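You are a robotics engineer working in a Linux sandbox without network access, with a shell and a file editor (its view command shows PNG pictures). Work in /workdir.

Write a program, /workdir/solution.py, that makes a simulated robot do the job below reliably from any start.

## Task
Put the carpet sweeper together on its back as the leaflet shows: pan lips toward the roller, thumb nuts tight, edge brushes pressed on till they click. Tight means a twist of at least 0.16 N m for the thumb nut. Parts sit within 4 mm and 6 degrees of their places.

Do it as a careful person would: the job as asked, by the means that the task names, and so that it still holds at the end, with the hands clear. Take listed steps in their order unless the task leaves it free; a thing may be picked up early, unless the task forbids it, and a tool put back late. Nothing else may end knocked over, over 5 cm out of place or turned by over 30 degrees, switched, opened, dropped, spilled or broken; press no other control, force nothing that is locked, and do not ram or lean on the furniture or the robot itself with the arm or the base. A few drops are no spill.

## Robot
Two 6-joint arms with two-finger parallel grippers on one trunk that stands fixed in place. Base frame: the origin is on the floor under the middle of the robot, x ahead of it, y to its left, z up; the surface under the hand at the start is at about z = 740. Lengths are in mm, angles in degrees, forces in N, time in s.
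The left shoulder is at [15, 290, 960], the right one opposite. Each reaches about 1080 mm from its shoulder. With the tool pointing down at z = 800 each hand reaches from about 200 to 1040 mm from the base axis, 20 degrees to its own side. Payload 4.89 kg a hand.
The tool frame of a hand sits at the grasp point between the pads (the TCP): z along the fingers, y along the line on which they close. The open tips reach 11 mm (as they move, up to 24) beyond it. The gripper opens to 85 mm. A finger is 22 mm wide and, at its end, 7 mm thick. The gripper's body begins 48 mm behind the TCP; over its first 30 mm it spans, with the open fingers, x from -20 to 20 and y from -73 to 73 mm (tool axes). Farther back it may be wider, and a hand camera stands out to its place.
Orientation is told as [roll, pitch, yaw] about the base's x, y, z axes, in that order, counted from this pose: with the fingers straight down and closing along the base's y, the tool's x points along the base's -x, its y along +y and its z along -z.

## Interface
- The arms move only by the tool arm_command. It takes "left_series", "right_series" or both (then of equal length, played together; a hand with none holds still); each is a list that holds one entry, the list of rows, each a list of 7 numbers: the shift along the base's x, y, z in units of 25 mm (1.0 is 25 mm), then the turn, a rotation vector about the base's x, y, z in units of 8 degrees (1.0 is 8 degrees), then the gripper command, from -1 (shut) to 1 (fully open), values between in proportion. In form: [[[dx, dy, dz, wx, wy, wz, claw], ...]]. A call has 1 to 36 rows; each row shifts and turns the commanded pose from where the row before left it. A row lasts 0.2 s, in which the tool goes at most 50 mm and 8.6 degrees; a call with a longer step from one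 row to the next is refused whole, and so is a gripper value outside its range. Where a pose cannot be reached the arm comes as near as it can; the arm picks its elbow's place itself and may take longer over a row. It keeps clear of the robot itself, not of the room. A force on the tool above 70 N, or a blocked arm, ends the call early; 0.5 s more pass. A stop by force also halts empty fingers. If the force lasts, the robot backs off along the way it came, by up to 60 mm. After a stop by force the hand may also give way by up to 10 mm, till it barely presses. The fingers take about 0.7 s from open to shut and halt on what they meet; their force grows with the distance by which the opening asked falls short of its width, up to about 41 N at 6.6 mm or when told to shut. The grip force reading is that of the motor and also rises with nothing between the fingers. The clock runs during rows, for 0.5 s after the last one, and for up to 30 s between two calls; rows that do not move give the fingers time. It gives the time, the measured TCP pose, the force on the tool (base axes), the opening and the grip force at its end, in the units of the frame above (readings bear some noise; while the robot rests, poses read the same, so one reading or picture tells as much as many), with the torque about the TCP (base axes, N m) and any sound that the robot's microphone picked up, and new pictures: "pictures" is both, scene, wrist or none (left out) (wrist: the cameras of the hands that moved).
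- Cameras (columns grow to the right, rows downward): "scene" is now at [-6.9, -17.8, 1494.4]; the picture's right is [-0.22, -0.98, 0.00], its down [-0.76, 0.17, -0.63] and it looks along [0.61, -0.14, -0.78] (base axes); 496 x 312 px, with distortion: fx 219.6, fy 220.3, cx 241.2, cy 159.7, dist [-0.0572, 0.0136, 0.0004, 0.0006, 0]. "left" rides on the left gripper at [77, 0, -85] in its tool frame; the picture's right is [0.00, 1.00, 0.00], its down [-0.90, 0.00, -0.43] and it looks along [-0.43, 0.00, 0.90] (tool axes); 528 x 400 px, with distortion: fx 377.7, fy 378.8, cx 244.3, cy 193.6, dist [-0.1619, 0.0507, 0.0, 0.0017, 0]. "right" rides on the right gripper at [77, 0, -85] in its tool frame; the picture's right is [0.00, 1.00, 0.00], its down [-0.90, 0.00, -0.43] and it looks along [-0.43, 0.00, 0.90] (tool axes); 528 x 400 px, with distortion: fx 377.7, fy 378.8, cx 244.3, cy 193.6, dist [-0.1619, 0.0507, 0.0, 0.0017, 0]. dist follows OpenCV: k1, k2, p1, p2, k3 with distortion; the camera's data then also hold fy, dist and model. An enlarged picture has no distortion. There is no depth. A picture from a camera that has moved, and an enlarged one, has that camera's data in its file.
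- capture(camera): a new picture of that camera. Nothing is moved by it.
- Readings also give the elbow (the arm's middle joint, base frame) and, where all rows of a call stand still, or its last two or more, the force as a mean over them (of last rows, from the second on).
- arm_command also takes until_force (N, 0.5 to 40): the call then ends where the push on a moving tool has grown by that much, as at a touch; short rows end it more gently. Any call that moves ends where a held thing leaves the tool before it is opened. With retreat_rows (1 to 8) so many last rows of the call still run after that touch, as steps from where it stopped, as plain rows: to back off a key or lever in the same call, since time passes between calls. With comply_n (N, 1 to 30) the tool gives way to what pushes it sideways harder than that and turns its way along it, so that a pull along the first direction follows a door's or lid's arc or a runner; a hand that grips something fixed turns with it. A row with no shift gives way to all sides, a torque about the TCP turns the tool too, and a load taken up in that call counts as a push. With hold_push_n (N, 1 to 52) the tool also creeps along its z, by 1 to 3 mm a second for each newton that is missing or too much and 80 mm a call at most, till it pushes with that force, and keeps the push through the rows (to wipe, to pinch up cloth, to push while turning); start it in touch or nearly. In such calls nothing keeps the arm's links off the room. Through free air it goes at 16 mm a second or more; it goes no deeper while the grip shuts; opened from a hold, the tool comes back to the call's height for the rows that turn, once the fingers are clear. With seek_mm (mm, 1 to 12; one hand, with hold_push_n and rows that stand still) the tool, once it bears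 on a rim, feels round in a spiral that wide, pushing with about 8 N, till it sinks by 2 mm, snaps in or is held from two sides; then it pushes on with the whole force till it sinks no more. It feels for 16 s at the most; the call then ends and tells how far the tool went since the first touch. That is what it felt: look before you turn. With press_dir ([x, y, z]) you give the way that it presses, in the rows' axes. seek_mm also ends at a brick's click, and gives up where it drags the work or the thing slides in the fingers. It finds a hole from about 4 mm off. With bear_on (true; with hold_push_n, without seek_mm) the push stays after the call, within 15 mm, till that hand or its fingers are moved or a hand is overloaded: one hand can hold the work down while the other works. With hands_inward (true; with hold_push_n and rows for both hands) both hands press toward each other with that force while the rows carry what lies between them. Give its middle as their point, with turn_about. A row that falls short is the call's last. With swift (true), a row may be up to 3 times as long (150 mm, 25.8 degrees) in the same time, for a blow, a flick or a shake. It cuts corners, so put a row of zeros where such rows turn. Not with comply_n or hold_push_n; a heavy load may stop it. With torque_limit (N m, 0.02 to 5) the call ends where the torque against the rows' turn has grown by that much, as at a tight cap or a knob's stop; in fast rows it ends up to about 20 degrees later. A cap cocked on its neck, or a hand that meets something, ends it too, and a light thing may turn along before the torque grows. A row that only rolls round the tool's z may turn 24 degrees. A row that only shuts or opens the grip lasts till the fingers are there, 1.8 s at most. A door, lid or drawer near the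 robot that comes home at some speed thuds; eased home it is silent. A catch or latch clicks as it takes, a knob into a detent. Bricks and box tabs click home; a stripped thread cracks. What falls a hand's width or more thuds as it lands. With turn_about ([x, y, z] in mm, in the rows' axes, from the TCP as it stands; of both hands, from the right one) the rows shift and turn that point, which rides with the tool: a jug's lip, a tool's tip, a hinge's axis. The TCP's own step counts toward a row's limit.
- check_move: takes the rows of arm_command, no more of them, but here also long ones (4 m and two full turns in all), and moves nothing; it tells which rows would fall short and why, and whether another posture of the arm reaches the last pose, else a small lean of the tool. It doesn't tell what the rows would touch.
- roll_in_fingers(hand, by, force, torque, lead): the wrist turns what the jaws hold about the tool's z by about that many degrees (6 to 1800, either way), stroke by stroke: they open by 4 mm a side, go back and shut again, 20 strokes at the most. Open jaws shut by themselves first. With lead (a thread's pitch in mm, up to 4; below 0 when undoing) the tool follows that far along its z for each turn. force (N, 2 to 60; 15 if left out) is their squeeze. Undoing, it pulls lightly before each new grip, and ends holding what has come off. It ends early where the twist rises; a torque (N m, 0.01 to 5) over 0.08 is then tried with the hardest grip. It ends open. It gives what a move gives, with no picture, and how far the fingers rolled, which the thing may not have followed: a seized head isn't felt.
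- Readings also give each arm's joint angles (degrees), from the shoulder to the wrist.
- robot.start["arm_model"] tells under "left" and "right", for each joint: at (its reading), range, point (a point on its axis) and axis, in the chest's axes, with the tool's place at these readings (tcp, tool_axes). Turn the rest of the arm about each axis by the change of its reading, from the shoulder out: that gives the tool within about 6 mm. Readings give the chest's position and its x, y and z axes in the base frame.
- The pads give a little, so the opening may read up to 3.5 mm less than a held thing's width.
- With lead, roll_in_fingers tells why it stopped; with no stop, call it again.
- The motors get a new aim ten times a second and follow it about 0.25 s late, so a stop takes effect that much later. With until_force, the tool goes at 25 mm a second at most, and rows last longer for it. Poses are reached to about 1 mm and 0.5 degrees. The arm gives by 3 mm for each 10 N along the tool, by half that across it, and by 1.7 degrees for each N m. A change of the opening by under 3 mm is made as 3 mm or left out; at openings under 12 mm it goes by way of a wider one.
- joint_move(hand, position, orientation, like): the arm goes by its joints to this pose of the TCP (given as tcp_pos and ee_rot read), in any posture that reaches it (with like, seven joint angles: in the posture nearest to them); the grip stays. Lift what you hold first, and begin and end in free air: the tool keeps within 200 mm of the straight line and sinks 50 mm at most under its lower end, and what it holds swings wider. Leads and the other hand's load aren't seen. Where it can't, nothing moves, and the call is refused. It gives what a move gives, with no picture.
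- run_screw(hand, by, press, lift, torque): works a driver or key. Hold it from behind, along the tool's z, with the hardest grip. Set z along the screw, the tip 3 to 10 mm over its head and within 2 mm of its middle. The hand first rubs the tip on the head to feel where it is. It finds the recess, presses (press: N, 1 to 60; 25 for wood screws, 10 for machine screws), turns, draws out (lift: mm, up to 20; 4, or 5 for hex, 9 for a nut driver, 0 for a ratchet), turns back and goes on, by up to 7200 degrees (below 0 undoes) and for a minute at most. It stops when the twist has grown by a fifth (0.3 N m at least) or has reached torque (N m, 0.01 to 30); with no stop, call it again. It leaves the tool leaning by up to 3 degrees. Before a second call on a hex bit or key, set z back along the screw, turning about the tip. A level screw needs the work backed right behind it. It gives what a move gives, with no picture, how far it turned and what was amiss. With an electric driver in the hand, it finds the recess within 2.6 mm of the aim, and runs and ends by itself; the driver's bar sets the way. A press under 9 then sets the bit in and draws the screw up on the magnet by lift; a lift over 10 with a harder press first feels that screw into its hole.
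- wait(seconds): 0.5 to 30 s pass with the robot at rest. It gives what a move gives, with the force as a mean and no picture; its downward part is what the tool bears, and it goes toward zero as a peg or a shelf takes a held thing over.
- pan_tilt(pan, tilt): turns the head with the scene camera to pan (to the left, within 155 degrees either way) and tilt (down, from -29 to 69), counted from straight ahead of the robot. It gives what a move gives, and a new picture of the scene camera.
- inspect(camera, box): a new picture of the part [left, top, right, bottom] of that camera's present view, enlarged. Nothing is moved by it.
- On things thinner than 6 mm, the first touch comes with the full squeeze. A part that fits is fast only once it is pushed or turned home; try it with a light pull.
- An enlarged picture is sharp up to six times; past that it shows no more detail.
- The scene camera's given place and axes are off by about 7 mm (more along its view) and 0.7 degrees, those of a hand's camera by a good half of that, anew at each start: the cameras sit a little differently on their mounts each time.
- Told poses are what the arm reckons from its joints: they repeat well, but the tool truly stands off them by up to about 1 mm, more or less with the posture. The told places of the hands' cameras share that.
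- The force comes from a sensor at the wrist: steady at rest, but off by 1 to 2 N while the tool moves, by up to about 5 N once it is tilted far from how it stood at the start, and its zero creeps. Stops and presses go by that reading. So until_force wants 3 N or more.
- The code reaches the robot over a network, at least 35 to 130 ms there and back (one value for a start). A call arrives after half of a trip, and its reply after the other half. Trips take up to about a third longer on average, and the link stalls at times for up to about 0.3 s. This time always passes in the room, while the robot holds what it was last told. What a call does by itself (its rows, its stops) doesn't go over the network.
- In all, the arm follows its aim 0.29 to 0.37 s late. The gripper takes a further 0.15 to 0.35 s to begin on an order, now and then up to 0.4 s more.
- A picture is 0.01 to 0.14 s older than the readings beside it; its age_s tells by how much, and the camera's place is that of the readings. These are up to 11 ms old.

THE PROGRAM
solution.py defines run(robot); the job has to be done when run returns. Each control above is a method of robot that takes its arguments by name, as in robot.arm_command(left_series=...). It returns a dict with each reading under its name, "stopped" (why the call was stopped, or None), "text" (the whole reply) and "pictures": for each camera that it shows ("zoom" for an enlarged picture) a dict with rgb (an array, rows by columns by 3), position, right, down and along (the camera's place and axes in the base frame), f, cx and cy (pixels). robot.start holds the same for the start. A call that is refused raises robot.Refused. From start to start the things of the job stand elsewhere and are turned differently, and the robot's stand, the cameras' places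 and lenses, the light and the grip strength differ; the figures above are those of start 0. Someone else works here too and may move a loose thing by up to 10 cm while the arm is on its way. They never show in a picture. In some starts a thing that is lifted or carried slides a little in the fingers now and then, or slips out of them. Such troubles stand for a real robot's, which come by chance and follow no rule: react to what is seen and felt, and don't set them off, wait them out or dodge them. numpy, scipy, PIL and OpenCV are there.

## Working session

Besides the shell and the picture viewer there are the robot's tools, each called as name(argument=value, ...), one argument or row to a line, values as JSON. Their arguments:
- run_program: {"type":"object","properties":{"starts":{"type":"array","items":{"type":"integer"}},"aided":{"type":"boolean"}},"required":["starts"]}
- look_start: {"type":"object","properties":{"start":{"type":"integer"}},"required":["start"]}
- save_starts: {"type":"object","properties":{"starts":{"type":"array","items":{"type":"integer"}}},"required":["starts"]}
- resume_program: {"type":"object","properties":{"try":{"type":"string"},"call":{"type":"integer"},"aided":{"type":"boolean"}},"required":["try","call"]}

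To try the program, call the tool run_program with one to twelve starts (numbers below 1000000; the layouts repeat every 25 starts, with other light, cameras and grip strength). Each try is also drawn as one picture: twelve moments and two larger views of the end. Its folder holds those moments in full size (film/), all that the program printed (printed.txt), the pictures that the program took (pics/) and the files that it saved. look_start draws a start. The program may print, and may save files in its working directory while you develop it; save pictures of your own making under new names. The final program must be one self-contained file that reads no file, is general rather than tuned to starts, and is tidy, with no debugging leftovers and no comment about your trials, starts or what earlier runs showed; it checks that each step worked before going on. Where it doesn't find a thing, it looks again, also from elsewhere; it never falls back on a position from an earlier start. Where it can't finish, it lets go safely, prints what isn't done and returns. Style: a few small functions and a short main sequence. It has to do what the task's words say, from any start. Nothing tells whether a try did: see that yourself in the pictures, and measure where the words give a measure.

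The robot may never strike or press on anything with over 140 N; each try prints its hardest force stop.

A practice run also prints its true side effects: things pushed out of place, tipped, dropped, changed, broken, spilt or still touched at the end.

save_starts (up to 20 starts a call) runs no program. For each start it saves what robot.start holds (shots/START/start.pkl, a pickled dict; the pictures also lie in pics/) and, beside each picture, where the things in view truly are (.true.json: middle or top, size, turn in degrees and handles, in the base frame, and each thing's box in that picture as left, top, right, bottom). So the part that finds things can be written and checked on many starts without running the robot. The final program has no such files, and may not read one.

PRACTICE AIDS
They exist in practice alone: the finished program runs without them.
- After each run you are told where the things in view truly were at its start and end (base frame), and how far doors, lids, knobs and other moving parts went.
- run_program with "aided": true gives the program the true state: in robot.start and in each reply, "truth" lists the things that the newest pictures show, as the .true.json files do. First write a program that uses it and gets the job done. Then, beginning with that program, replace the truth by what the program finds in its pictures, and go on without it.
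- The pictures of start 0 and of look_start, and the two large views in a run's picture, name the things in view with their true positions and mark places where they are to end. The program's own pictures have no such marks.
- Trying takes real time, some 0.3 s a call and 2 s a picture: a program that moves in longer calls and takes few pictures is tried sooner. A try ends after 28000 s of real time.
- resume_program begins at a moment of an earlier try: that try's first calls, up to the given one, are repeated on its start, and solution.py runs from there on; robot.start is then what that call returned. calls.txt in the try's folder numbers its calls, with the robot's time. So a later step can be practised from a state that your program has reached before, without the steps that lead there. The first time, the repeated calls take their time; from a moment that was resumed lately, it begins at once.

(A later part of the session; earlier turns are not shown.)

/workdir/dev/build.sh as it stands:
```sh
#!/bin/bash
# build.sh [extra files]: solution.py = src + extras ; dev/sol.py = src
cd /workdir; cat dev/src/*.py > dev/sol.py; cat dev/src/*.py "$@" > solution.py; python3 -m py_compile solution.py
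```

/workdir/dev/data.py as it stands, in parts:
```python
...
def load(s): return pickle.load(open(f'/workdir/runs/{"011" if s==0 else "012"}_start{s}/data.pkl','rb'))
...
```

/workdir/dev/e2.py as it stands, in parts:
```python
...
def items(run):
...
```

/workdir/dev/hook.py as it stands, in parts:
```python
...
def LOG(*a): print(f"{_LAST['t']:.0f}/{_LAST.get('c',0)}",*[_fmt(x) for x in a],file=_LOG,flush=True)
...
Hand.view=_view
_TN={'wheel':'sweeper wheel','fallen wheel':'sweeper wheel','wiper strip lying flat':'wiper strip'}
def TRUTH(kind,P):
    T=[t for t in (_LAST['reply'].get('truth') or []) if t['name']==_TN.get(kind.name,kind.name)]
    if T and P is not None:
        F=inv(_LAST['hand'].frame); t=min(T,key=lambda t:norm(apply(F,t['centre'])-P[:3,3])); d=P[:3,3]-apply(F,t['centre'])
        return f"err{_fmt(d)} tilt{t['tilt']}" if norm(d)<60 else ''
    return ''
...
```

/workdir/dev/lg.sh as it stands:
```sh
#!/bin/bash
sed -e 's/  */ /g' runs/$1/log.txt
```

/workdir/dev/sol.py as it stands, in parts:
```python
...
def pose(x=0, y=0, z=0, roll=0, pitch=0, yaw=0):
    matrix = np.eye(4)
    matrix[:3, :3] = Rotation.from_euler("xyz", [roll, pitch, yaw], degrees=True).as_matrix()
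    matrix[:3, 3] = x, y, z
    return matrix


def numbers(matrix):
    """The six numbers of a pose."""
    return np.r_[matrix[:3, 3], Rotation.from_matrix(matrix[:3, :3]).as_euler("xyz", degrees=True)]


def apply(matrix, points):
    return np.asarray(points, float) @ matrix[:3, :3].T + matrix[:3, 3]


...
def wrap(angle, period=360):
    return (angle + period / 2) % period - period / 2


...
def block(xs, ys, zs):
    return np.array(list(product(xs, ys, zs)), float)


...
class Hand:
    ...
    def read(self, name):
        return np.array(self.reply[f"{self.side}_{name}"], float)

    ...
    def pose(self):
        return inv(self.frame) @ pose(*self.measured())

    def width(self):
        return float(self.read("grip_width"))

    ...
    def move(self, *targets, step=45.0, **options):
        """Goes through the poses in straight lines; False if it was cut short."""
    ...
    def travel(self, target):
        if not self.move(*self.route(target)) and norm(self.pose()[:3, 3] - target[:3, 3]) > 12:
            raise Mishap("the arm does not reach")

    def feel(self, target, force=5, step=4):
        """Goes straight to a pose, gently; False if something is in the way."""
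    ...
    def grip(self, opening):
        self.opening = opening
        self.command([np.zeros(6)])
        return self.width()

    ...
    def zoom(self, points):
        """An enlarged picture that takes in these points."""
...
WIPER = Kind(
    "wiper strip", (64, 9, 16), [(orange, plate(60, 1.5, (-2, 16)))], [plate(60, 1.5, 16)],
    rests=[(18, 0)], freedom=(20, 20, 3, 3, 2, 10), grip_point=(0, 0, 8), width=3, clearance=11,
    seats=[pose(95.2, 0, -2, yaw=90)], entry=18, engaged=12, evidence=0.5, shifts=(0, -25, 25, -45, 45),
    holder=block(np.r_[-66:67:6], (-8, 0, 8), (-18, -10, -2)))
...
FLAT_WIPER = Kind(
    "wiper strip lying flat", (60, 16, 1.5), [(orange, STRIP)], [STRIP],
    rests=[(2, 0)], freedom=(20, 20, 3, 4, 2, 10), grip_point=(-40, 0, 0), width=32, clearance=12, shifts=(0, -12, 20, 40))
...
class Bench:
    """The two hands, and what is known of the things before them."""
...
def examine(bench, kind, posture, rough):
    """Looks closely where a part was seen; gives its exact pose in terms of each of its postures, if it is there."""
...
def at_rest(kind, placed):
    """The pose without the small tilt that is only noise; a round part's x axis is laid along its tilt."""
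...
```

run_program(
  starts=[0,4,17,8,19,2,12,16,1,11,3,5],
  aided=true,
)

```text
start 0: the program ran to its end; ended at 584 s after 318 calls; force stops 0; side effects: none; picture: runs/020_start0/film.png
truly, at the start (base frame, mm): dust pan middle [669.0, -490.0, 769.0], turned -17.0 degrees; dust pan middle [548.0, -445.0, 769.0], turned -104.0 degrees; brush roller middle [461.0, -419.0, 780.0], turned -104.0 degrees; sweeper wheel middle [790.0, 175.0, 780.0], turned -104.0 degrees; sweeper wheel middle [767.0, 78.0, 780.0], turned -104.0 degrees; sweeper wheel middle [708.0, 195.0, 780.0], turned -104.0 degrees; sweeper wheel middle [684.0, 98.0, 780.0], turned -104.0 degrees; axle cover middle [608.0, 168.0, 760.0], turned -14.0 degrees; axle cover middle [530.0, 187.0, 760.0], turned -14.0 degrees; wiper strip middle [382.0, -405.0, 767.0], turned -104.0 degrees; thumb nut middle [534.0, -33.0, 755.0], turned 13.0 degrees; thumb nut middle [469.0, 26.0, 755.0], turned 36.0 degrees; thumb nut middle [453.0, 92.0, 752.0], turned 149.0 degrees; thumb nut middle [744.0, 19.0, 755.0], turned -141.0 degrees; edge brush middle [477.0, -220.0, 763.0], turned -59.0 degrees; edge brush middle [466.0, -46.0, 763.0], turned -80.0 degrees
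truly, at the end (base frame, mm): dust pan middle [669.0, -490.0, 769.0], turned -17.0 degrees; dust pan middle [548.0, -445.0, 769.0], turned -104.0 degrees; brush roller middle [634.0, -157.0, 783.0], turned -104.0 degrees; sweeper wheel middle [790.0, 175.0, 780.0], turned -104.0 degrees; sweeper wheel middle [767.0, 78.0, 780.0], turned -104.0 degrees; sweeper wheel middle [708.0, 195.0, 780.0], turned -104.0 degrees; sweeper wheel middle [684.0, 98.0, 780.0], turned -104.0 degrees; axle cover middle [608.0, 168.0, 760.0], turned -14.0 degrees; axle cover middle [530.0, 187.0, 760.0], turned -14.0 degrees; wiper strip middle [410.0, -390.0, 756.0], turned -104.0 degrees; thumb nut middle [534.0, -33.0, 755.0], turned 13.0 degrees; thumb nut middle [469.0, 26.0, 755.0], turned 36.0 degrees; thumb nut middle [454.0, 92.0, 751.0], turned 150.0 degrees; thumb nut middle [744.0, 19.0, 755.0], turned -141.0 degrees; edge brush middle [477.0, -220.0, 763.0], turned -59.0 degrees; edge brush middle [466.0, -46.0, 763.0], turned -80.0 degrees
GAVE UP wiper strip
The sweeper is put together.
fitted 1 mishaps 4 real 920

start 4: the program ran to its end; ended at 604 s after 311 calls; force stops 0; side effects: none; picture: runs/020_start4/film.png
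truly, at the start (base frame, mm): dust pan middle [899.0, -322.0, 766.0], turned -16.0 degrees; dust pan middle [713.0, -336.0, 769.0], turned -87.0 degrees; brush roller middle [622.0, -336.0, 780.0], turned -87.0 degrees; sweeper wheel middle [764.0, 328.0, 780.0], turned -87.0 degrees; sweeper wheel middle [769.0, 228.0, 780.0], turned -87.0 degrees; sweeper wheel middle [679.0, 323.0, 780.0], turned -87.0 degrees; sweeper wheel middle [685.0, 223.0, 780.0], turned -87.0 degrees; axle cover middle [591.0, 268.0, 760.0], turned 3.0 degrees; axle cover middle [511.0, 263.0, 760.0], turned 3.0 degrees; wiper strip middle [542.0, -346.0, 767.0], turned -87.0 degrees; thumb nut middle [782.0, 171.0, 755.0], turned 13.0 degrees; thumb nut middle [663.0, 169.0, 755.0], turned 81.0 degrees; thumb nut middle [497.0, 140.0, 755.0], turned -54.0 degrees; thumb nut middle [455.0, 234.0, 746.0], turned 79.0 degrees; edge brush middle [577.0, 3.0, 763.0], turned 41.0 degrees; edge brush middle [494.0, -179.0, 763.0], turned 26.0 degrees
truly, at the end (base frame, mm): dust pan middle [899.0, -322.0, 766.0], turned -16.0 degrees; dust pan middle [713.0, -336.0, 769.0], turned -87.0 degrees; brush roller middle [712.0, -36.0, 783.0], turned -87.0 degrees; sweeper wheel middle [764.0, 328.0, 780.0], turned -87.0 degrees; sweeper wheel middle [769.0, 228.0, 780.0], turned -87.0 degrees; sweeper wheel middle [679.0, 323.0, 780.0], turned -87.0 degrees; sweeper wheel middle [685.0, 223.0, 780.0], turned -87.0 degrees; axle cover middle [591.0, 268.0, 760.0], turned 3.0 degrees; axle cover middle [511.0, 263.0, 760.0], turned 3.0 degrees; wiper strip middle [582.0, -318.0, 750.0], turned -86.0 degrees; thumb nut middle [782.0, 171.0, 755.0], turned 13.0 degrees; thumb nut middle [663.0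, 169.0, 755.0], turned 81.0 degrees; thumb nut middle [497.0, 140.0, 755.0], turned -54.0 degrees; thumb nut middle [455.0, 234.0, 746.0], turned 79.0 degrees; edge brush middle [577.0, 3.0, 763.0], turned 41.0 degrees; edge brush middle [495.0, -180.0, 763.0], turned 26.0 degrees
GAVE UP wiper strip
The sweeper is put together.
fitted 1 mishaps 9 real 1046

start 17: the program ran to its end; ended at 637 s after 323 calls; force stops 0; side effects: none; picture: runs/020_start17/film.png
truly, at the start (base frame, mm): dust pan middle [785.0, -474.0, 769.0], turned 150.0 degrees; dust pan middle [650.0, -469.0, 769.0], turned -104.0 degrees; brush roller middle [573.0, -410.0, 780.0], turned -103.0 degrees; sweeper wheel middle [897.0, 187.0, 780.0], turned -103.0 degrees; sweeper wheel middle [874.0, 90.0, 780.0], turned -103.0 degrees; sweeper wheel middle [814.0, 206.0, 780.0], turned -103.0 degrees; sweeper wheel middle [791.0, 109.0, 780.0], turned -103.0 degrees; axle cover middle [714.0, 178.0, 760.0], turned -13.0 degrees; axle cover middle [636.0, 196.0, 760.0], turned -13.0 degrees; wiper strip middle [494.0, -397.0, 767.0], turned -103.0 degrees; thumb nut middle [620.0, 74.0, 755.0], turned -14.0 degrees; thumb nut middle [524.0, -35.0, 746.0], turned 111.0 degrees; thumb nut middle [598.0, 15.0, 755.0], turned 27.0 degrees; thumb nut middle [590.0, 235.0, 751.0], turned 15.0 degrees; edge brush middle [596.0, -191.0, 763.0], turned 67.0 degrees; edge brush middle [506.0, -174.0, 763.0], turned -157.0 degrees
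truly, at the end (base frame, mm): dust pan middle [785.0, -474.0, 769.0], turned 150.0 degrees; dust pan middle [650.0, -469.0, 769.0], turned -104.0 degrees; brush roller middle [744.0, -148.0, 783.0], turned -103.0 degrees; sweeper wheel middle [897.0, 187.0, 780.0], turned -103.0 degrees; sweeper wheel middle [874.0, 90.0, 780.0], turned -103.0 degrees; sweeper wheel middle [814.0, 206.0, 780.0], turned -103.0 degrees; sweeper wheel middle [791.0, 109.0, 780.0], turned -103.0 degrees; axle cover middle [714.0, 178.0, 760.0], turned -13.0 degrees; axle cover middle [636.0, 196.0, 760.0], turned -13.0 degrees; wiper strip middle [625.0, -103.0, 750.0], turned 77.0 degrees; thumb nut middle [620.0, 74.0, 755.0], turned -14.0 degrees; thumb nut middle [524.0, -35.0, 746.0], turned 111.0 degrees; thumb nut middle [598.0, 15.0, 755.0], turned 27.0 degrees; thumb nut middle [590.0, 236.0, 751.0], turned 14.0 degrees; edge brush middle [596.0, -191.0, 763.0], turned 67.0 degrees; edge brush middle [507.0, -174.0, 763.0], turned -157.0 degrees
GAVE UP wiper strip
The sweeper is put together.
fitted 1 mishaps 7 real 1115

start 8: the program ran to its end; ended at 594 s after 310 calls; force stops 0; side effects: none; picture: runs/020_start8/film.png
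truly, at the start (base frame, mm): dust pan middle [860.0, -475.0, 767.0], turned 147.0 degrees; dust pan middle [699.0, -428.0, 769.0], turned -99.0 degrees; brush roller middle [610.0, -409.0, 780.0], turned -99.0 degrees; sweeper wheel middle [891.0, 210.0, 780.0], turned -99.0 degrees; sweeper wheel middle [875.0, 111.0, 780.0], turned -99.0 degrees; sweeper wheel middle [807.0, 223.0, 780.0], turned -99.0 degrees; sweeper wheel middle [791.0, 124.0, 780.0], turned -99.0 degrees; axle cover middle [710.0, 188.0, 760.0], turned -9.0 degrees; axle cover middle [631.0, 200.0, 760.0], turned -9.0 degrees; wiper strip middle [530.0, -402.0, 767.0], turned -99.0 degrees; thumb nut middle [653.0, 55.0, 755.0], turned -99.0 degrees; thumb nut middle [839.0, 45.0, 755.0], turned -65.0 degrees; thumb nut middle [782.0, 74.0, 755.0], turned 128.0 degrees; thumb nut middle [595.0, 83.0, 755.0], turned 62.0 degrees; edge brush middle [516.0, -128.0, 752.0], turned 47.0 degrees; edge brush middle [520.0, -269.0, 763.0], turned -42.0 degrees
truly, at the end (base frame, mm): dust pan middle [861.0, -475.0, 767.0], turned 147.0 degrees; dust pan middle [699.0, -428.0, 769.0], turned -99.0 degrees; brush roller middle [761.0, -135.0, 783.0], turned -99.0 degrees; sweeper wheel middle [891.0, 209.0, 780.0], turned -99.0 degrees; sweeper wheel middle [875.0, 111.0, 780.0], turned -99.0 degrees; sweeper wheel middle [807.0, 223.0, 780.0], turned -99.0 degrees; sweeper wheel middle [791.0, 124.0, 780.0], turned -99.0 degrees; axle cover middle [710.0, 188.0, 760.0], turned -9.0 degrees; axle cover middle [631.0, 200.0, 760.0], turned -9.0 degrees; wiper strip middle [683.0, -106.0, 769.0], turned 81.0 degrees; thumb nut middle [653.0, 55.0, 755.0], turned -99.0 degrees; thumb nut middle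 [839.0, 45.0, 755.0], turned -65.0 degrees; thumb nut middle [782.0, 74.0, 755.0], turned 128.0 degrees; thumb nut middle [595.0, 83.0, 755.0], turned 62.0 degrees; edge brush middle [516.0, -128.0, 752.0], turned 47.0 degrees; edge brush middle [520.0, -269.0, 763.0], turned -42.0 degrees
GAVE UP wiper strip
The sweeper is put together.
fitted 1 mishaps 11 real 1107

start 19: the program ran to its end; ended at 402 s after 218 calls; force stops 0; side effects: none; picture: runs/020_start19/film.png
truly, at the start (base frame, mm): dust pan middle [872.0, -303.0, 767.0], turned -21.0 degrees; dust pan middle [712.0, -271.0, 769.0], turned -86.0 degrees; brush roller middle [621.0, -273.0, 780.0], turned -86.0 degrees; sweeper wheel middle [750.0, 394.0, 780.0], turned -86.0 degrees; sweeper wheel middle [758.0, 294.0, 780.0], turned -86.0 degrees; sweeper wheel middle [665.0, 387.0, 780.0], turned -86.0 degrees; sweeper wheel middle [673.0, 288.0, 780.0], turned -86.0 degrees; axle cover middle [579.0, 331.0, 760.0], turned 4.0 degrees; axle cover middle [499.0, 324.0, 760.0], turned 4.0 degrees; wiper strip middle [541.0, -284.0, 767.0], turned -86.0 degrees; thumb nut middle [465.0, 20.0, 746.0], turned -53.0 degrees; thumb nut middle [442.0, 358.0, 751.0], turned 71.0 degrees; thumb nut middle [564.0, 131.0, 755.0], turned 174.0 degrees; thumb nut middle [451.0, 211.0, 746.0], turned 19.0 degrees; edge brush middle [515.0, -33.0, 763.0], turned -157.0 degrees; edge brush middle [500.0, -195.0, 763.0], turned 16.0 degrees
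truly, at the end (base frame, mm): dust pan middle [872.0, -303.0, 767.0], turned -21.0 degrees; dust pan middle [712.0, -271.0, 769.0], turned -86.0 degrees; brush roller middle [621.0, -273.0, 780.0], turned -86.0 degrees; sweeper wheel middle [733.0, 135.0, 783.0], turned -85.0 degrees; sweeper wheel middle [677.0, -76.0, 783.0], turned -86.0 degrees; sweeper wheel middle [707.0, 264.0, 775.0], turned 122.0 degrees; sweeper wheel middle [749.0, -71.0, 783.0], turned -86.0 degrees; axle cover middle [579.0, 331.0, 760.0], turned 4.0 degrees; axle cover middle [499.0, 324.0, 760.0], turned 4.0 degrees; wiper strip middle [541.0, -284.0, 767.0], turned -86.0 degrees; thumb nut middle [465.0, 20.0, 746.0], turned -53.0 degrees; thumb nut middle [442.0, 358.0, 751.0], turned 72.0 degrees; thumb nut middle [565.0, 131.0, 755.0], turned 174.0 degrees; thumb nut middle [451.0, 211.0, 746.0], turned 19.0 degrees; edge brush middle [515.0, -33.0, 763.0], turned -157.0 degrees; edge brush middle [500.0, -195.0, 763.0], turned 16.0 degrees
FAILED wheel
The sweeper is put together.
fitted 3 mishaps 3 real 713

start 2: the program ran to its end; ended at 802 s after 434 calls; force stops 0; side effects: none; picture: runs/020_start2/film.png
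truly, at the start (base frame, mm): dust pan middle [733.0, -493.0, 766.0], turned -26.0 degrees; dust pan middle [568.0, -416.0, 769.0], turned 75.0 degrees; brush roller middle [470.0, -428.0, 780.0], turned -98.0 degrees; sweeper wheel middle [735.0, 198.0, 780.0], turned -98.0 degrees; sweeper wheel middle [722.0, 99.0, 780.0], turned -98.0 degrees; sweeper wheel middle [651.0, 209.0, 780.0], turned -98.0 degrees; sweeper wheel middle [638.0, 110.0, 780.0], turned -98.0 degrees; axle cover middle [555.0, 171.0, 760.0], turned -8.0 degrees; axle cover middle [475.0, 182.0, 760.0], turned -8.0 degrees; wiper strip middle [389.0, -422.0, 767.0], turned -98.0 degrees; thumb nut middle [394.0, -11.0, 751.0], turned 51.0 degrees; thumb nut middle [462.0, -12.0, 755.0], turned -177.0 degrees; thumb nut middle [430.0, 233.0, 751.0], turned -131.0 degrees; thumb nut middle [379.0, -109.0, 746.0], turned 86.0 degrees; edge brush middle [354.0, -240.0, 752.0], turned 64.0 degrees; edge brush middle [465.0, -117.0, 763.0], turned 111.0 degrees
truly, at the end (base frame, mm): dust pan middle [734.0, -493.0, 766.0], turned -26.0 degrees; dust pan middle [568.0, -416.0, 769.0], turned 75.0 degrees; brush roller middle [469.0, -427.0, 780.0], turned -98.0 degrees; sweeper wheel middle [663.0, -52.0, 783.0], turned 83.0 degrees; sweeper wheel middle [566.0, -246.0, 783.0], turned -97.0 degrees; sweeper wheel middle [702.0, 208.0, 768.0], turned 152.0 degrees; sweeper wheel middle [637.0, -255.0, 783.0], turned -98.0 degrees; axle cover middle [555.0, 171.0, 760.0], turned -8.0 degrees; axle cover middle [475.0, 182.0, 760.0], turned -8.0 degrees; wiper strip middle [389.0, -422.0, 767.0], turned -98.0 degrees; thumb nut middle [394.0, -11.0, 751.0], turned 51.0 degrees; thumb nut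 middle [462.0, -12.0, 755.0], turned -177.0 degrees; thumb nut middle [429.0, 233.0, 751.0], turned -131.0 degrees; thumb nut middle [379.0, -109.0, 746.0], turned 86.0 degrees; edge brush middle [354.0, -240.0, 752.0], turned 64.0 degrees; edge brush middle [465.0, -117.0, 763.0], turned 111.0 degrees
TIMEOUT
fitted 3 mishaps 9 real 1394

start 12: the program ran to its end; ended at 802 s after 412 calls; force stops 0; side effects: none; picture: runs/020_start12/film.png
truly, at the start (base frame, mm): dust pan middle [878.0, -181.0, 768.0], turned 130.0 degrees; dust pan middle [721.0, -153.0, 769.0], turned -80.0 degrees; brush roller middle [631.0, -164.0, 780.0], turned -80.0 degrees; sweeper wheel middle [695.0, 512.0, 780.0], turned -80.0 degrees; sweeper wheel middle [712.0, 414.0, 780.0], turned -80.0 degrees; sweeper wheel middle [611.0, 498.0, 780.0], turned -80.0 degrees; sweeper wheel middle [628.0, 399.0, 780.0], turned -80.0 degrees; axle cover middle [530.0, 433.0, 760.0], turned 10.0 degrees; axle cover middle [452.0, 419.0, 760.0], turned 10.0 degrees; wiper strip middle [553.0, -183.0, 767.0], turned -80.0 degrees; thumb nut middle [696.0, 338.0, 755.0], turned 7.0 degrees; thumb nut middle [536.0, 252.0, 755.0], turned -163.0 degrees; thumb nut middle [397.0, 421.0, 751.0], turned 174.0 degrees; thumb nut middle [439.0, 193.0, 752.0], turned -44.0 degrees; edge brush middle [538.0, 184.0, 763.0], turned -11.0 degrees; edge brush middle [489.0, -5.0, 763.0], turned 51.0 degrees
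truly, at the end (base frame, mm): dust pan middle [878.0, -181.0, 768.0], turned 130.0 degrees; dust pan middle [721.0, -153.0, 769.0], turned -80.0 degrees; brush roller middle [631.0, -164.0, 780.0], turned -80.0 degrees; sweeper wheel middle [702.0, 253.0, 783.0], turned 100.0 degrees; sweeper wheel middle [794.0, 317.0, 760.0], turned -17.0 degrees; sweeper wheel middle [739.0, 50.0, 783.0], turned -80.0 degrees; sweeper wheel middle [667.0, 38.0, 783.0], turned -80.0 degrees; axle cover middle [530.0, 433.0, 760.0], turned 10.0 degrees; axle cover middle [452.0, 419.0, 760.0], turned 10.0 degrees; wiper strip middle [553.0, -183.0, 767.0], turned -80.0 degrees; thumb nut middle [696.0, 338.0, 755.0], turned 7.0 degrees; thumb nut middle [536.0, 252.0, 755.0], turned -163.0 degrees; thumb nut middle [396.0, 421.0, 751.0], turned 174.0 degrees; thumb nut middle [439.0, 193.0, 752.0], turned -43.0 degrees; edge brush middle [538.0, 184.0, 763.0], turned -11.0 degrees; edge brush middle [489.0, -5.0, 763.0], turned 51.0 degrees
TIMEOUT
fitted 3 mishaps 7 real 1391

start 16: the program ran to its end; ended at 411 s after 227 calls; force stops 0; side effects: none; picture: runs/020_start16/film.png
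truly, at the start (base frame, mm): dust pan middle [870.0, -136.0, 768.0], turned 118.0 degrees; dust pan middle [723.0, -137.0, 769.0], turned -78.0 degrees; brush roller middle [633.0, -152.0, 780.0], turned -78.0 degrees; sweeper wheel middle [668.0, 526.0, 780.0], turned -78.0 degrees; sweeper wheel middle [690.0, 429.0, 780.0], turned -78.0 degrees; sweeper wheel middle [585.0, 508.0, 780.0], turned -78.0 degrees; sweeper wheel middle [607.0, 410.0, 780.0], turned -78.0 degrees; axle cover middle [507.0, 440.0, 760.0], turned 12.0 degrees; axle cover middle [429.0, 423.0, 760.0], turned 12.0 degrees; wiper strip middle [556.0, -174.0, 767.0], turned -78.0 degrees; thumb nut middle [416.0, 207.0, 746.0], turned -48.0 degrees; thumb nut middle [506.0, 225.0, 755.0], turned -98.0 degrees; thumb nut middle [559.0, 323.0, 755.0], turned -79.0 degrees; thumb nut middle [453.0, 279.0, 755.0], turned -93.0 degrees; edge brush middle [565.0, 58.0, 763.0], turned 26.0 degrees; edge brush middle [493.0, -161.0, 752.0], turned -82.0 degrees
truly, at the end (base frame, mm): dust pan middle [871.0, -136.0, 768.0], turned 117.0 degrees; dust pan middle [723.0, -137.0, 769.0], turned -78.0 degrees; brush roller middle [633.0, -152.0, 780.0], turned -78.0 degrees; sweeper wheel middle [668.0, 526.0, 780.0], turned -78.0 degrees; sweeper wheel middle [690.0, 429.0, 780.0], turned -78.0 degrees; sweeper wheel middle [585.0, 508.0, 780.0], turned -78.0 degrees; sweeper wheel middle [607.0, 410.0, 780.0], turned -78.0 degrees; axle cover middle [653.0, 260.0, 794.0], turned -78.0 degrees; axle cover middle [697.0, 59.0, 794.0], turned -78.0 degrees; wiper strip middle [556.0, -174.0, 767.0], turned -78.0 degrees; thumb nut middle [416.0, 207.0, 746.0], turned -48.0 degrees; thumb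 nut middle [506.0, 225.0, 755.0], turned -98.0 degrees; thumb nut middle [559.0, 323.0, 755.0], turned -79.0 degrees; thumb nut middle [453.0, 279.0, 755.0], turned -93.0 degrees; edge brush middle [565.0, 58.0, 763.0], turned 26.0 degrees; edge brush middle [493.0, -161.0, 752.0], turned -82.0 degrees
The sweeper is put together.
fitted 2 mishaps 4 real 773

start 1: the program ran to its end; ended at 613 s after 331 calls; force stops 0; side effects: none; picture: runs/020_start1/film.png
truly, at the start (base frame, mm): dust pan middle [718.0, -545.0, 760.0], turned -114.0 degrees; dust pan middle [534.0, -472.0, 769.0], turned -104.0 degrees; brush roller middle [447.0, -446.0, 780.0], turned -104.0 degrees; sweeper wheel middle [775.0, 149.0, 780.0], turned -104.0 degrees; sweeper wheel middle [752.0, 52.0, 780.0], turned -104.0 degrees; sweeper wheel middle [693.0, 169.0, 780.0], turned -104.0 degrees; sweeper wheel middle [669.0, 72.0, 780.0], turned -104.0 degrees; axle cover middle [593.0, 141.0, 760.0], turned -14.0 degrees; axle cover middle [515.0, 160.0, 760.0], turned -14.0 degrees; wiper strip middle [368.0, -432.0, 767.0], turned -104.0 degrees; thumb nut middle [637.0, 28.0, 755.0], turned 103.0 degrees; thumb nut middle [403.0, -81.0, 751.0], turned -166.0 degrees; thumb nut middle [455.0, 137.0, 751.0], turned 177.0 degrees; thumb nut middle [423.0, 2.0, 751.0], turned 19.0 degrees; edge brush middle [464.0, -59.0, 763.0], turned 69.0 degrees; edge brush middle [402.0, -193.0, 763.0], turned -140.0 degrees
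truly, at the end (base frame, mm): dust pan middle [718.0, -545.0, 760.0], turned -114.0 degrees; dust pan middle [534.0, -472.0, 769.0], turned -104.0 degrees; brush roller middle [447.0, -446.0, 780.0], turned -104.0 degrees; sweeper wheel middle [775.0, 149.0, 780.0], turned -104.0 degrees; sweeper wheel middle [752.0, 52.0, 780.0], turned -104.0 degrees; sweeper wheel middle [693.0, 169.0, 780.0], turned -104.0 degrees; sweeper wheel middle [669.0, 72.0, 780.0], turned -104.0 degrees; axle cover middle [597.0, -283.0, 794.0], turned -104.0 degrees; axle cover middle [626.0, -5.0, 770.0], turned -87.0 degrees; wiper strip middle [368.0, -432.0, 767.0], turned -104.0 degrees; thumb nut middle [637.0, 30.0, 755.0], turned 101.0 degrees; thumb nut middle [402.0, -81.0, 751.0], turned -167.0 degrees; thumb nut middle [455.0, 137.0, 751.0], turned 177.0 degrees; thumb nut middle [423.0, 2.0, 751.0], turned 18.0 degrees; edge brush middle [464.0, -59.0, 763.0], turned 69.0 degrees; edge brush middle [402.0, -193.0, 763.0], turned -140.0 degrees
FAILED axle cover
The sweeper is put together.
fitted 1 mishaps 5 real 1021

start 11: the program ran to its end; ended at 638 s after 366 calls; force stops 0; side effects: none; picture: runs/020_start11/film.png
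truly, at the start (base frame, mm): dust pan middle [881.0, -409.0, 764.0], turned -140.0 degrees; dust pan middle [670.0, -336.0, 769.0], turned -93.0 degrees; brush roller middle [580.0, -327.0, 780.0], turned -93.0 degrees; sweeper wheel middle [793.0, 318.0, 780.0], turned -93.0 degrees; sweeper wheel middle [788.0, 219.0, 780.0], turned -93.0 degrees; sweeper wheel middle [708.0, 323.0, 780.0], turned -93.0 degrees; sweeper wheel middle [703.0, 223.0, 780.0], turned -93.0 degrees; axle cover middle [615.0, 277.0, 760.0], turned -3.0 degrees; axle cover middle [536.0, 281.0, 760.0], turned -3.0 degrees; wiper strip middle [500.0, -328.0, 767.0], turned -93.0 degrees; thumb nut middle [478.0, 168.0, 751.0], turned 180.0 degrees; thumb nut middle [477.0, 267.0, 746.0], turned 77.0 degrees; thumb nut middle [517.0, 142.0, 755.0], turned -93.0 degrees; thumb nut middle [493.0, 94.0, 755.0], turned 105.0 degrees; edge brush middle [575.0, 6.0, 763.0], turned 70.0 degrees; edge brush middle [478.0, -26.0, 763.0], turned 44.0 degrees
truly, at the end (base frame, mm): dust pan middle [763.0, -40.0, 773.0], turned -93.0 degrees; dust pan middle [641.0, -34.0, 773.0], turned 87.0 degrees; brush roller middle [581.0, -327.0, 780.0], turned -93.0 degrees; sweeper wheel middle [793.0, 318.0, 780.0], turned -93.0 degrees; sweeper wheel middle [788.0, 219.0, 780.0], turned -93.0 degrees; sweeper wheel middle [709.0, 323.0, 780.0], turned -93.0 degrees; sweeper wheel middle [703.0, 223.0, 780.0], turned -93.0 degrees; axle cover middle [616.0, 277.0, 760.0], turned -3.0 degrees; axle cover middle [536.0, 281.0, 760.0], turned -3.0 degrees; wiper strip middle [500.0, -328.0, 767.0], turned -93.0 degrees; thumb nut middle [478.0, 168.0, 751.0], turned 180.0 degrees; thumb nut middle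 [477.0, 267.0, 746.0], turned 77.0 degrees; thumb nut middle [518.0, 142.0, 755.0], turned -93.0 degrees; thumb nut middle [493.0, 94.0, 755.0], turned 105.0 degrees; edge brush middle [575.0, 6.0, 763.0], turned 70.0 degrees; edge brush middle [478.0, -26.0, 763.0], turned 44.0 degrees
The sweeper is put together.
fitted 2 mishaps 10 real 1149

start 3: the program ran to its end; ended at 800 s after 448 calls; force stops 0; side effects: none; picture: runs/020_start3/film.png
truly, at the start (base frame, mm): dust pan middle [728.0, -113.0, 769.0], turned -78.0 degrees; dust pan middle [638.0, -132.0, 769.0], turned -78.0 degrees; brush roller middle [548.0, -147.0, 780.0], turned -78.0 degrees; sweeper wheel middle [583.0, 531.0, 780.0], turned -78.0 degrees; sweeper wheel middle [604.0, 434.0, 780.0], turned -78.0 degrees; sweeper wheel middle [500.0, 513.0, 780.0], turned -78.0 degrees; sweeper wheel middle [521.0, 415.0, 780.0], turned -78.0 degrees; axle cover middle [422.0, 445.0, 760.0], turned 12.0 degrees; axle cover middle [344.0, 427.0, 760.0], turned 12.0 degrees; wiper strip middle [471.0, -169.0, 767.0], turned -78.0 degrees; thumb nut middle [435.0, 277.0, 755.0], turned -134.0 degrees; thumb nut middle [564.0, 369.0, 755.0], turned -128.0 degrees; thumb nut middle [516.0, 357.0, 755.0], turned 114.0 degrees; thumb nut middle [312.0, 295.0, 751.0], turned -81.0 degrees; edge brush middle [423.0, -48.0, 763.0], turned -16.0 degrees; edge brush middle [453.0, 158.0, 763.0], turned 101.0 degrees
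truly, at the end (base frame, mm): dust pan middle [775.0, -37.0, 773.0], turned -79.0 degrees; dust pan middle [659.0, -35.0, 781.0], turned -142.0 degrees; brush roller middle [548.0, -147.0, 780.0], turned -78.0 degrees; sweeper wheel middle [583.0, 531.0, 780.0], turned -78.0 degrees; sweeper wheel middle [604.0, 434.0, 780.0], turned -78.0 degrees; sweeper wheel middle [500.0, 513.0, 780.0], turned -78.0 degrees; sweeper wheel middle [521.0, 415.0, 780.0], turned -78.0 degrees; axle cover middle [422.0, 445.0, 760.0], turned 12.0 degrees; axle cover middle [344.0, 427.0, 760.0], turned 12.0 degrees; wiper strip middle [471.0, -169.0, 767.0], turned -78.0 degrees; thumb nut middle [435.0, 277.0, 755.0], turned -134.0 degrees; thumb nut middle [564.0, 369.0, 755.0], turned -128.0 degrees; thumb nut middle [516.0, 357.0, 755.0], turned 114.0 degrees; thumb nut middle [312.0, 295.0, 751.0], turned -81.0 degrees; edge brush middle [423.0, -48.0, 763.0], turned -16.0 degrees; edge brush middle [453.0, 158.0, 763.0], turned 101.0 degrees
GAVE UP dust pan
TIMEOUT
fitted 0 mishaps 13 real 1362

start 5: the program ran to its end; ended at 800 s after 426 calls; force stops 2, the hardest at 615 N; side effects: none; picture: runs/020_start5/film.png
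truly, at the start (base frame, mm): dust pan middle [764.0, -246.0, 766.0], turned -11.0 degrees; dust pan middle [590.0, -252.0, 769.0], turned -91.0 degrees; brush roller middle [500.0, -245.0, 780.0], turned -91.0 degrees; sweeper wheel middle [695.0, 405.0, 780.0], turned -91.0 degrees; sweeper wheel middle [693.0, 305.0, 780.0], turned -91.0 degrees; sweeper wheel middle [611.0, 407.0, 780.0], turned -91.0 degrees; sweeper wheel middle [608.0, 307.0, 780.0], turned -91.0 degrees; axle cover middle [519.0, 360.0, 760.0], turned -1.0 degrees; axle cover middle [439.0, 362.0, 760.0], turned -1.0 degrees; wiper strip middle [419.0, -248.0, 767.0], turned -91.0 degrees; thumb nut middle [691.0, 231.0, 755.0], turned -85.0 degrees; thumb nut middle [465.0, 225.0, 755.0], turned 87.0 degrees; thumb nut middle [483.0, 143.0, 755.0], turned 103.0 degrees; thumb nut middle [385.0, 287.0, 752.0], turned 167.0 degrees; edge brush middle [389.0, -99.0, 763.0], turned -179.0 degrees; edge brush middle [382.0, -182.0, 763.0], turned -75.0 degrees
truly, at the end (base frame, mm): dust pan middle [764.0, -247.0, 766.0], turned -11.0 degrees; dust pan middle [591.0, -253.0, 769.0], turned -91.0 degrees; brush roller middle [500.0, -245.0, 780.0], turned -91.0 degrees; sweeper wheel middle [695.0, 405.0, 780.0], turned -91.0 degrees; sweeper wheel middle [693.0, 305.0, 780.0], turned -91.0 degrees; sweeper wheel middle [610.0, 407.0, 780.0], turned -91.0 degrees; sweeper wheel middle [608.0, 307.0, 780.0], turned -91.0 degrees; axle cover middle [616.0, 148.0, 794.0], turned -91.0 degrees; axle cover middle [612.0, -56.0, 794.0], turned -91.0 degrees; wiper strip middle [420.0, -249.0, 767.0], turned -91.0 degrees; thumb nut middle [691.0, 231.0, 755.0], turned -85.0 degrees; thumb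 nut middle [465.0, 225.0, 755.0], turned 87.0 degrees; thumb nut middle [483.0, 143.0, 755.0], turned 103.0 degrees; thumb nut middle [385.0, 286.0, 751.0], turned 164.0 degrees; edge brush middle [613.0, 221.0, 761.0], turned 153.0 degrees; edge brush middle [654.0, -103.0, 795.0], turned 14.0 degrees
TIMEOUT
fitted 4 mishaps 9 real 1914
```

```bash
cd /workdir; dev/lg.sh 020_start5 | grep -v -e refine -e '> ()' | cut -c1-220 | grep -B7 -A4 "passed its limit"
```

```text
160/76 * l touch [-42.7 103.2 22.1 0.1 0.1 -0.1] w 44.70 F [-0.2 -0.1 1]
160/76 insert True [0 0.1 4.4]
168/82 seen_at v30 [0 102.8 1.3 0.4 0.1 -0.1] err[-1 -0.4 -0.5] tilt0
168/82 DONE axle cover [0 103 1.5]
179/87 examine right v32 edge brush [-222.4 -152.8 -30.8] -> ([-221.6 -151.9 -30.1 1.5 1.9 48.6]) err[-0.8 -0.5 -0.8] tilt0
179/87 plan Plan(-0,right,edge brush,part[-221.6 -151.9 -30.1 0 0 0],grasp[0 0 13 0 0 0],seat[44 -148 1.5 0 0 90])
188/90 took edge brush w 27.30
193/92 * r the force on the tool passed its limit at 97 N (the readings are from after the stop) [-0.2 146.3 24 -0.4 0.2 -0.3] w 27.30 F [-0.1 0.6 3.6]
193/92 MISHAP stopped in row 13 (right hand): the force on the tool passed right [-0.2 146.3 24 -0.4 0.2 -0.3] w 27.30
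195/94 * r touch [-0.1 146.3 24 -0.5 0.3 -0.3] w 27.30 F [0 -0.3 1.9]
202/100 follow_shell v34 [0 0.1 0.3] 0.32 applied [0 0 0 0 0 0]
223/113 survey v40 edge brush [-227 -237 -39]t2 [10 171 -40]t88 [-143 -132 -30]t166 [-189 -23 -31]t175 [44 -148 2]t0
--
410/211 * r [44.2 -147.8 17.5 -0.5 -0.1 90.2] w 27.50 F [-4.3 -0.6 3.1]
414/214 * l [-1.2 115.7 27 0.1 0 0.1] w 0.00 F [-0.2 0.9 3.5]
416/215 press_on None
416/215 DONE edge brush [44 -148 1.5]
427/220 examine left v72 edge brush [-190.4 -19.9 -30.9] -> ([-190.2 -19.3 -30.5 0 -0.5 9.5]) 
427/220 plan Plan(-0,left,edge brush,part[-190.2 -19.3 -30.5 0 0 0],grasp[0 0 13 0 0 0],seat[44 148 1.5 0 0 90])
435/223 took edge brush w 27.50
440/225 * l the force on the tool passed its limit at 615 N (the readings are from after the stop) [-77.9 147.1 21.6 0.1 0.1 0.1] w 27.50 F [-0.2 0.2 -0.6]
440/225 MISHAP stopped in row 9 (left hand): the force on the tool passed i left [-77.9 147.1 21.6 0.1 0.1 0.1] w 27.50
442/227 * l touch [-77.4 147.4 21.1 0 0.6 0.1] w 27.50 F [0.5 0.1 0.1]
449/233 follow_shell v74 [-0.1 1.9 0.2] 0.52 applied [0 0 0 0 0 0]
471/246 survey v80 edge brush [-73 167 -33]t75 [-144 -133 -30]t178 [9 169 -35]t72 [19 191 -50]t106 [-31 130 12]t125 [44 148 2]t0
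```

```bash
cd /workdir; for s in 0 8; do echo == $s; dev/lg.sh 020_start$s | grep -v -e refine -e '> ()' -e follow_sh -e "test drop" | grep -v "survey v[0-9]* wiper strip$"| sed -e 's/wiper strip lying flat/FLAT/g; s/wiper strip/W/g; s/\],\[[^]]*\])/])/' | cut -c1-170 | grep -A34 -m1 "DROPPED"; done
```

```text
== 0
141/71 DROPPED on purpose W 23.12
171/90 survey v34 FLAT [-167 -285 -42]t32
181/95 examine right v36 FLAT [-166.8 -285.1 -42.4] -> ([-167.6 -282.2 -36.4 -59.1 0.8 90.1]) err[0.3 0.1 -0.7] tilt61
204/108 survey v42 FLAT [-168 -282 -42]t32
215/113 examine right v44 FLAT [-168 -282.3 -42.1] -> ([-167.7 -282.1 -35.8 -58.8 0.5 90]) err[0.3 0.2 -0.1] tilt61
237/126 survey v50 FLAT [-166 -286 -41]t30
247/131 examine right v52 FLAT [-166.2 -285.8 -41.4] -> ([-167.8 -282 -35.9 -58.6 0.3 90]) err[0.1 0.2 -0.2] tilt61
247/131 plan Plan(inf,right,W,part[-167.8 -282 -35.9 -58.6 0.3 90],graspNone,seatNone)
247/131 drag_out W [-167.8 -282 -35.9 -58.6 0.3 90]
255/133 * r touch [-167.7 -282.3 -4.6 -0.2 -0.1 -0.2] w 0.00 F [0 -0.4 0.7]
256/134 * r touch [-168 -282.2 -4.7 -0.2 -0.1 -0.2] w 0.00 F [-0.2 -0.7 0.5]
261/136 MISHAP the W had to be moved first right [-145.9 -227.6 -6.7 -0.2 -0.1 -0.2] w 0.00
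290/155 survey v60 FLAT [-164 -283 -44]t7
300/160 examine right v62 FLAT [-164.4 -282.6 -43.7] -> ([-163.9 -278.8 -37.6 -63 0.8 90]) err[-0.3 0.3 -0.9] tilt65
322/173 survey v68 FLAT [-163 -280 -44]t2
334/178 examine right v70 FLAT [-162.9 -280.4 -43.6] -> ([-163.9 -278.8 -37 -62.6 0.4 90]) err[-0.4 0.3 -0.3] tilt65
356/191 survey v76 FLAT [-164 -282 -43]t28
367/196 examine right v78 FLAT [-163.6 -281.6 -42.6] -> ([-163.9 -278.6 -36.4 -62.3 0.1 90]) err[-0.3 0.5 0.3] tilt65
367/196 plan Plan(inf,right,W,part[-163.9 -278.6 -36.4 -62.3 0.1 90],graspNone,seatNone)
367/196 drag_out W [-163.9 -278.6 -36.4 -62.3 0.1 90]
375/198 * r touch [-163.7 -279.8 -5.9 0.3 -0.2 -0.1] w 0.00 F [1.1 -1.5 0.9]
376/199 * r touch [-163.8 -279.8 -5.9 0.3 -0.2 -0.1] w 0.00 F [0.4 -1.6 0.4]
381/201 MISHAP the W had to be moved first right [-141.1 -225.2 -7.7 0.2 -0.1 -0.1] w 0.00
411/220 survey v86 FLAT [-164 -279 -42]t31
422/225 examine right v88 FLAT [-164.3 -278.9 -42] -> ([-163.9 -278.5 -37.3 -62.9 0.6 90]) err[-0.3 0.6 -0.5] tilt65
444/238 survey v94 FLAT [-162 -282 -42]t27
454/243 examine right v96 FLAT [-161.9 -282.4 -42.4] -> ([-164 -278.7 -37 -62.5 0.4 90]) err[-0.5 0.4 -0.3] tilt65
476/256 survey v102 FLAT [-163 -277 -42]t27
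487/261 examine right v104 FLAT [-162.5 -277.1 -42.3] -> ([-164 -278.8 -36.7 -62.5 0.3 90]) err[-0.4 0.3 0] tilt65
487/261 plan Plan(inf,right,W,part[-164 -278.8 -36.7 -62.5 0.3 90],graspNone,seatNone)
487/261 drag_out W [-164 -278.8 -36.7 -62.5 0.3 90]
495/263 * r touch [-163.1 -279.7 -6.2 0 0 0] w 0.00 F [1.3 -1.6 -0.1]
496/264 * r touch [-163.1 -279.7 -6.1 0 -0.1 0] w 0.00 F [1.1 -1.4 0.2]
501/266 MISHAP the W had to be moved first right [-141.1 -224.6 -8 0 0 0] w 0.00
529/285 survey v112 FLAT
== 8
145/71 DROPPED on purpose W 93.93
175/90 survey v34 FLAT [-141 -233 -46]t2
185/95 examine right v36 FLAT [-141.2 -233.1 -46.1] -> ([-141.4 -231.4 -42.1 -84.6 0.1 90]) err[0.5 0.5 -0.2] tilt90
185/95 plan Plan(147,right,FLAT,part[-141.4 -231.4 -42.1 0 0 90],grasp[52 0 21.7 0 0 180],seatNone)
193/98 * r touch [-140.5 -179.8 -21 0 0 -90.1] w 43.90 F [-0.4 0.6 0.8]
196/100 * r the held thing left the tool [-141.7 -179.6 -16.3 0 0.1 -90.1] w 0.00 F [-0.3 -0.4 0.6]
196/100 MISHAP stopped in row 1 (right hand): the held thing left the tool; right [-141.7 -179.6 -16.3 0 0.1 -90.1] w 0.00
198/102 * r the held thing left the tool [-142.6 -179.6 6.1 0 0.1 -90.1] w 0.00 F [0 -0.5 -0.3]
198/102 MISHAP stopped in row 3 (right hand): the held thing left the tool; right [-142.6 -179.6 6.1 0 0.1 -90.1] w 0.00
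225/119 survey v44 FLAT [-136 -231 -46]t3
236/124 examine right v46 FLAT [-136.3 -231.3 -46.1] -> ([-136.4 -232.4 -42.3 -85.6 0 89.4]) err[0.5 -0.3 -0.4] tilt90
236/124 plan Plan(147,right,FLAT,part[-136.4 -232.4 -42.3 0 0 89.4],grasp[52 0 21.7 0 0 180],seatNone)
248/127 * r touch [-137.2 -181.9 -21 0 -0.1 -90.6] w 43.90 F [-0.3 0.4 0.9]
249/128 * r touch [-137 -181.8 -21.1 0 -0.1 -90.6] w 43.90 F [-0.2 0.3 0.9]
252/130 MISHAP the FLAT is not between the fingers right [-137.1 -181.6 -16.5 0 -0.1 -90.7] w 0.00
254/132 * r the held thing left the tool [-137 -181.4 10 0 -0.1 -90.6] w 0.00 F [-0.6 -0.7 0]
254/132 MISHAP stopped in row 3 (right hand): the held thing left the tool; right [-137 -181.4 10 0 -0.1 -90.6] w 0.00
281/149 survey v54 FLAT [-133 -234 -47]t1
291/154 examine right v56 FLAT [-133.1 -234.3 -46.9] -> ([-135.5 -231.5 -42.6 -87.3 -0.2 85.9]) err[-0.6 0.3 -0.7] tilt90
291/154 plan Plan(151,right,FLAT,part[-135.5 -231.5 -42.6 0 0 85.9],grasp[52 0 21.7 0 0 180],seatNone)
291/154 drag_out FLAT [-135.5 -231.5 -42.6 0 0 85.9]
298/156 * r touch [-135.4 -231.2 -16.2 -0.2 -0.1 0.3] w 0.00 F [-0.1 -0.3 0.7]
300/157 * r touch [-135.4 -231.2 -16.2 -0.2 -0.1 0.3] w 0.00 F [-0.3 -0.2 0.9]
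304/159 MISHAP the FLAT had to be moved first right [-135.6 -289.8 -16.1 0 -0.1 0.3] w 0.00
334/178 survey v64 W [-126 -239 -26]t0
334/178 survey v64 FLAT [-136 -233 -46]t1
344/183 examine right v66 W [-125.6 -239.4 -25.7] -> ([-135.4 -232.2 -41.7 -89.9 0.1 86]) err[-0.6 -0.4 0.2] tilt90
344/183 plan Plan(148,right,FLAT,part[-135.4 -232.2 -41.7 0 0 86],grasp[52 0 21.7 0 0 180],seatNone)
356/186 * r touch [-131.2 -179.9 -21 0 -0.1 -93.9] w 44.50 F [-0.4 0.5 0.7]
358/187 * r touch [-131.2 -179.9 -21 0 -0.1 -93.9] w 44.50 F [-0.4 0.6 1.6]
360/189 MISHAP the FLAT is not between the fingers right [-132.3 -179.4 -16.3 0 -0.1 -93.9] w 0.00
362/191 * r the held thing left the tool [-132.9 -179.6 10.7 0.2 -0.1 -93.9] w 0.00 F [-0.4 0.1 -0.4]
362/191 MISHAP stopped in row 3 (right hand): the held thing left the tool; right [-132.9 -179.6 10.7 0.2 -0.1 -93.9] w 0.00
389/208 survey v74 W [-152 -220 -27]t15
389/208 survey v74 FLAT [-138 -228 -48]t3
```

```bash
cd /workdir/dev; cat > mkres.py <<'E'
# mkres.py RUN N : writes res.py with the hands' calibration as of view N (for resume experiments)
import sys,pickle
run,n=sys.argv[1],int(sys.argv[2]); c={}
for i in range(1,n+1):
    d=pickle.load(open(f'/workdir/runs/{run}/views/{i}.pkl','rb')); c[d['side']]=[d[k].tolist() for k in ('frame','mount','wood')]; last=d['side']
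open('/workdir/dev/res.py','w').write(f'''
def resumed(robot):
    b=Bench(robot,np.eye(4))
    for s,(f,m,w) in {c!r}.items():
        h=b.hands[s]; h.frame,h.mount,h.wood=map(np.array,(f,m,w)); h.opening=h.width()
    b.hand=b.hands[{last!r}]
    return b
''')
E
python3 mkres.py 020_start8 36; cat > x1.py <<'E'
def _run(robot):
    LOG(list(robot.start.keys()), list(robot.start.get('pictures',{})))
    r=robot.arm_command(right_series=[[[0,0,0,0,0,0,1]]],left_series=[[[0,0,0,0,0,0,1]]],pictures='both'); robot.start={**robot.start,**r}
    b=resumed(robot); h=b.hand; P=pose(-141.4,-231.4,-42.1,yaw=90)
    for name,lift,steps in (('nolift28',0,(28,)),('press28',-1.5,(36,28)),('nolift0',0,(0,)),('press0',-2,(36,29,0)),('lift28',1.2,(36,29))):
        ps=examine(b,WIPER,FLAT_WIPER,P); P=at_rest(FLAT_WIPER,ps[1]); P=pose(*P[:3,3],yaw=wrap(numbers(P)[5]+90,180)-90)
        T=P@pose(-40,0,21.7); h.opening=42; h.travel(pose(z=60)@T); h.feel(pose(z=-6)@T); LOG(name,'touch',h.pose(),h.width())
        if lift: h.move(pose(z=lift)@h.pose())
        try:
            for w in steps: h.grip(w); LOG('   grip',w,h.pose(),h.width(),h.read('wrist_force'),h.read('gripper_force'))
            h.move(pose(z=15)@h.pose(),step=5); LOG('   lifted',h.width())
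            h.grip(0); LOG('   shut',h.width()); h.zoom(apply(h.pose(),block((-50,50),(-40,40),(-20,)))); LOG(TRUTH(FLAT_WIPER,P))
            h.feel(pose(z=-16)@h.pose())
        except Mishap: pass
        with suppress(Mishap): h.grip(44); h.move(pose(z=40)@h.pose())
E
./build.sh dev/hook.py dev/res.py dev/x1.py; sed -n 92,98p ../runs/020_start8/calls.txt | cut -c1-100
```

```text
92 182.1 s arm_command
93 182.2 s inspect
94 185.3 s arm_command
95 185.4 s inspect
96 187.9 s arm_command
97 192.2 s arm_command
98 193.3 s arm_command
```

resume_program(
  try="020_start8",
  call=94,
  aided=true,
)

```text
start 8: the program ran to its end; ended at 323 s after 66 calls; force stops 0; side effects: none; picture: runs/021_start8/film.png
truly, at the start (base frame, mm): dust pan middle [860.0, -475.0, 767.0], turned 147.0 degrees; dust pan middle [699.0, -428.0, 769.0], turned -99.0 degrees; brush roller middle [610.0, -409.0, 780.0], turned -99.0 degrees; sweeper wheel middle [891.0, 210.0, 780.0], turned -99.0 degrees; sweeper wheel middle [875.0, 111.0, 780.0], turned -99.0 degrees; sweeper wheel middle [807.0, 223.0, 780.0], turned -99.0 degrees; sweeper wheel middle [791.0, 124.0, 780.0], turned -99.0 degrees; axle cover middle [710.0, 188.0, 760.0], turned -9.0 degrees; axle cover middle [631.0, 200.0, 760.0], turned -9.0 degrees; wiper strip middle [530.0, -402.0, 767.0], turned -99.0 degrees; thumb nut middle [653.0, 55.0, 755.0], turned -99.0 degrees; thumb nut middle [839.0, 45.0, 755.0], turned -65.0 degrees; thumb nut middle [782.0, 74.0, 755.0], turned 128.0 degrees; thumb nut middle [595.0, 83.0, 755.0], turned 62.0 degrees; edge brush middle [516.0, -128.0, 752.0], turned 47.0 degrees; edge brush middle [520.0, -269.0, 763.0], turned -42.0 degrees
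truly, at the end (base frame, mm): dust pan middle [699.0, -428.0, 769.0], turned -99.0 degrees; brush roller middle [761.0, -135.0, 783.0], turned -99.0 degrees; sweeper wheel middle [891.0, 210.0, 780.0], turned -99.0 degrees; sweeper wheel middle [875.0, 111.0, 780.0], turned -99.0 degrees; sweeper wheel middle [807.0, 223.0, 780.0], turned -99.0 degrees; sweeper wheel middle [791.0, 124.0, 780.0], turned -99.0 degrees; axle cover middle [710.0, 188.0, 760.0], turned -9.0 degrees; axle cover middle [631.0, 200.0, 760.0], turned -9.0 degrees; wiper strip middle [570.0, -338.0, 750.0], turned -101.0 degrees; thumb nut middle [653.0, 55.0, 755.0], turned -99.0 degrees; thumb nut middle [839.0, 45.0, 755.0], turned -65.0 degrees; thumb nut middle [782.0, 74.0, 755.0], turned 128.0 degrees; thumb nut middle [595.0, 83.0, 755.0], turned 62.0 degrees; edge brush middle [516.0, -128.0, 752.0], turned 47.0 degrees; edge brush middle [520.0, -269.0, 763.0], turned -42.0 degrees; edge brush middle [553.0, -44.0, 763.0], turned -125.0 degrees
fitted 0 mishaps 4 real 417
```

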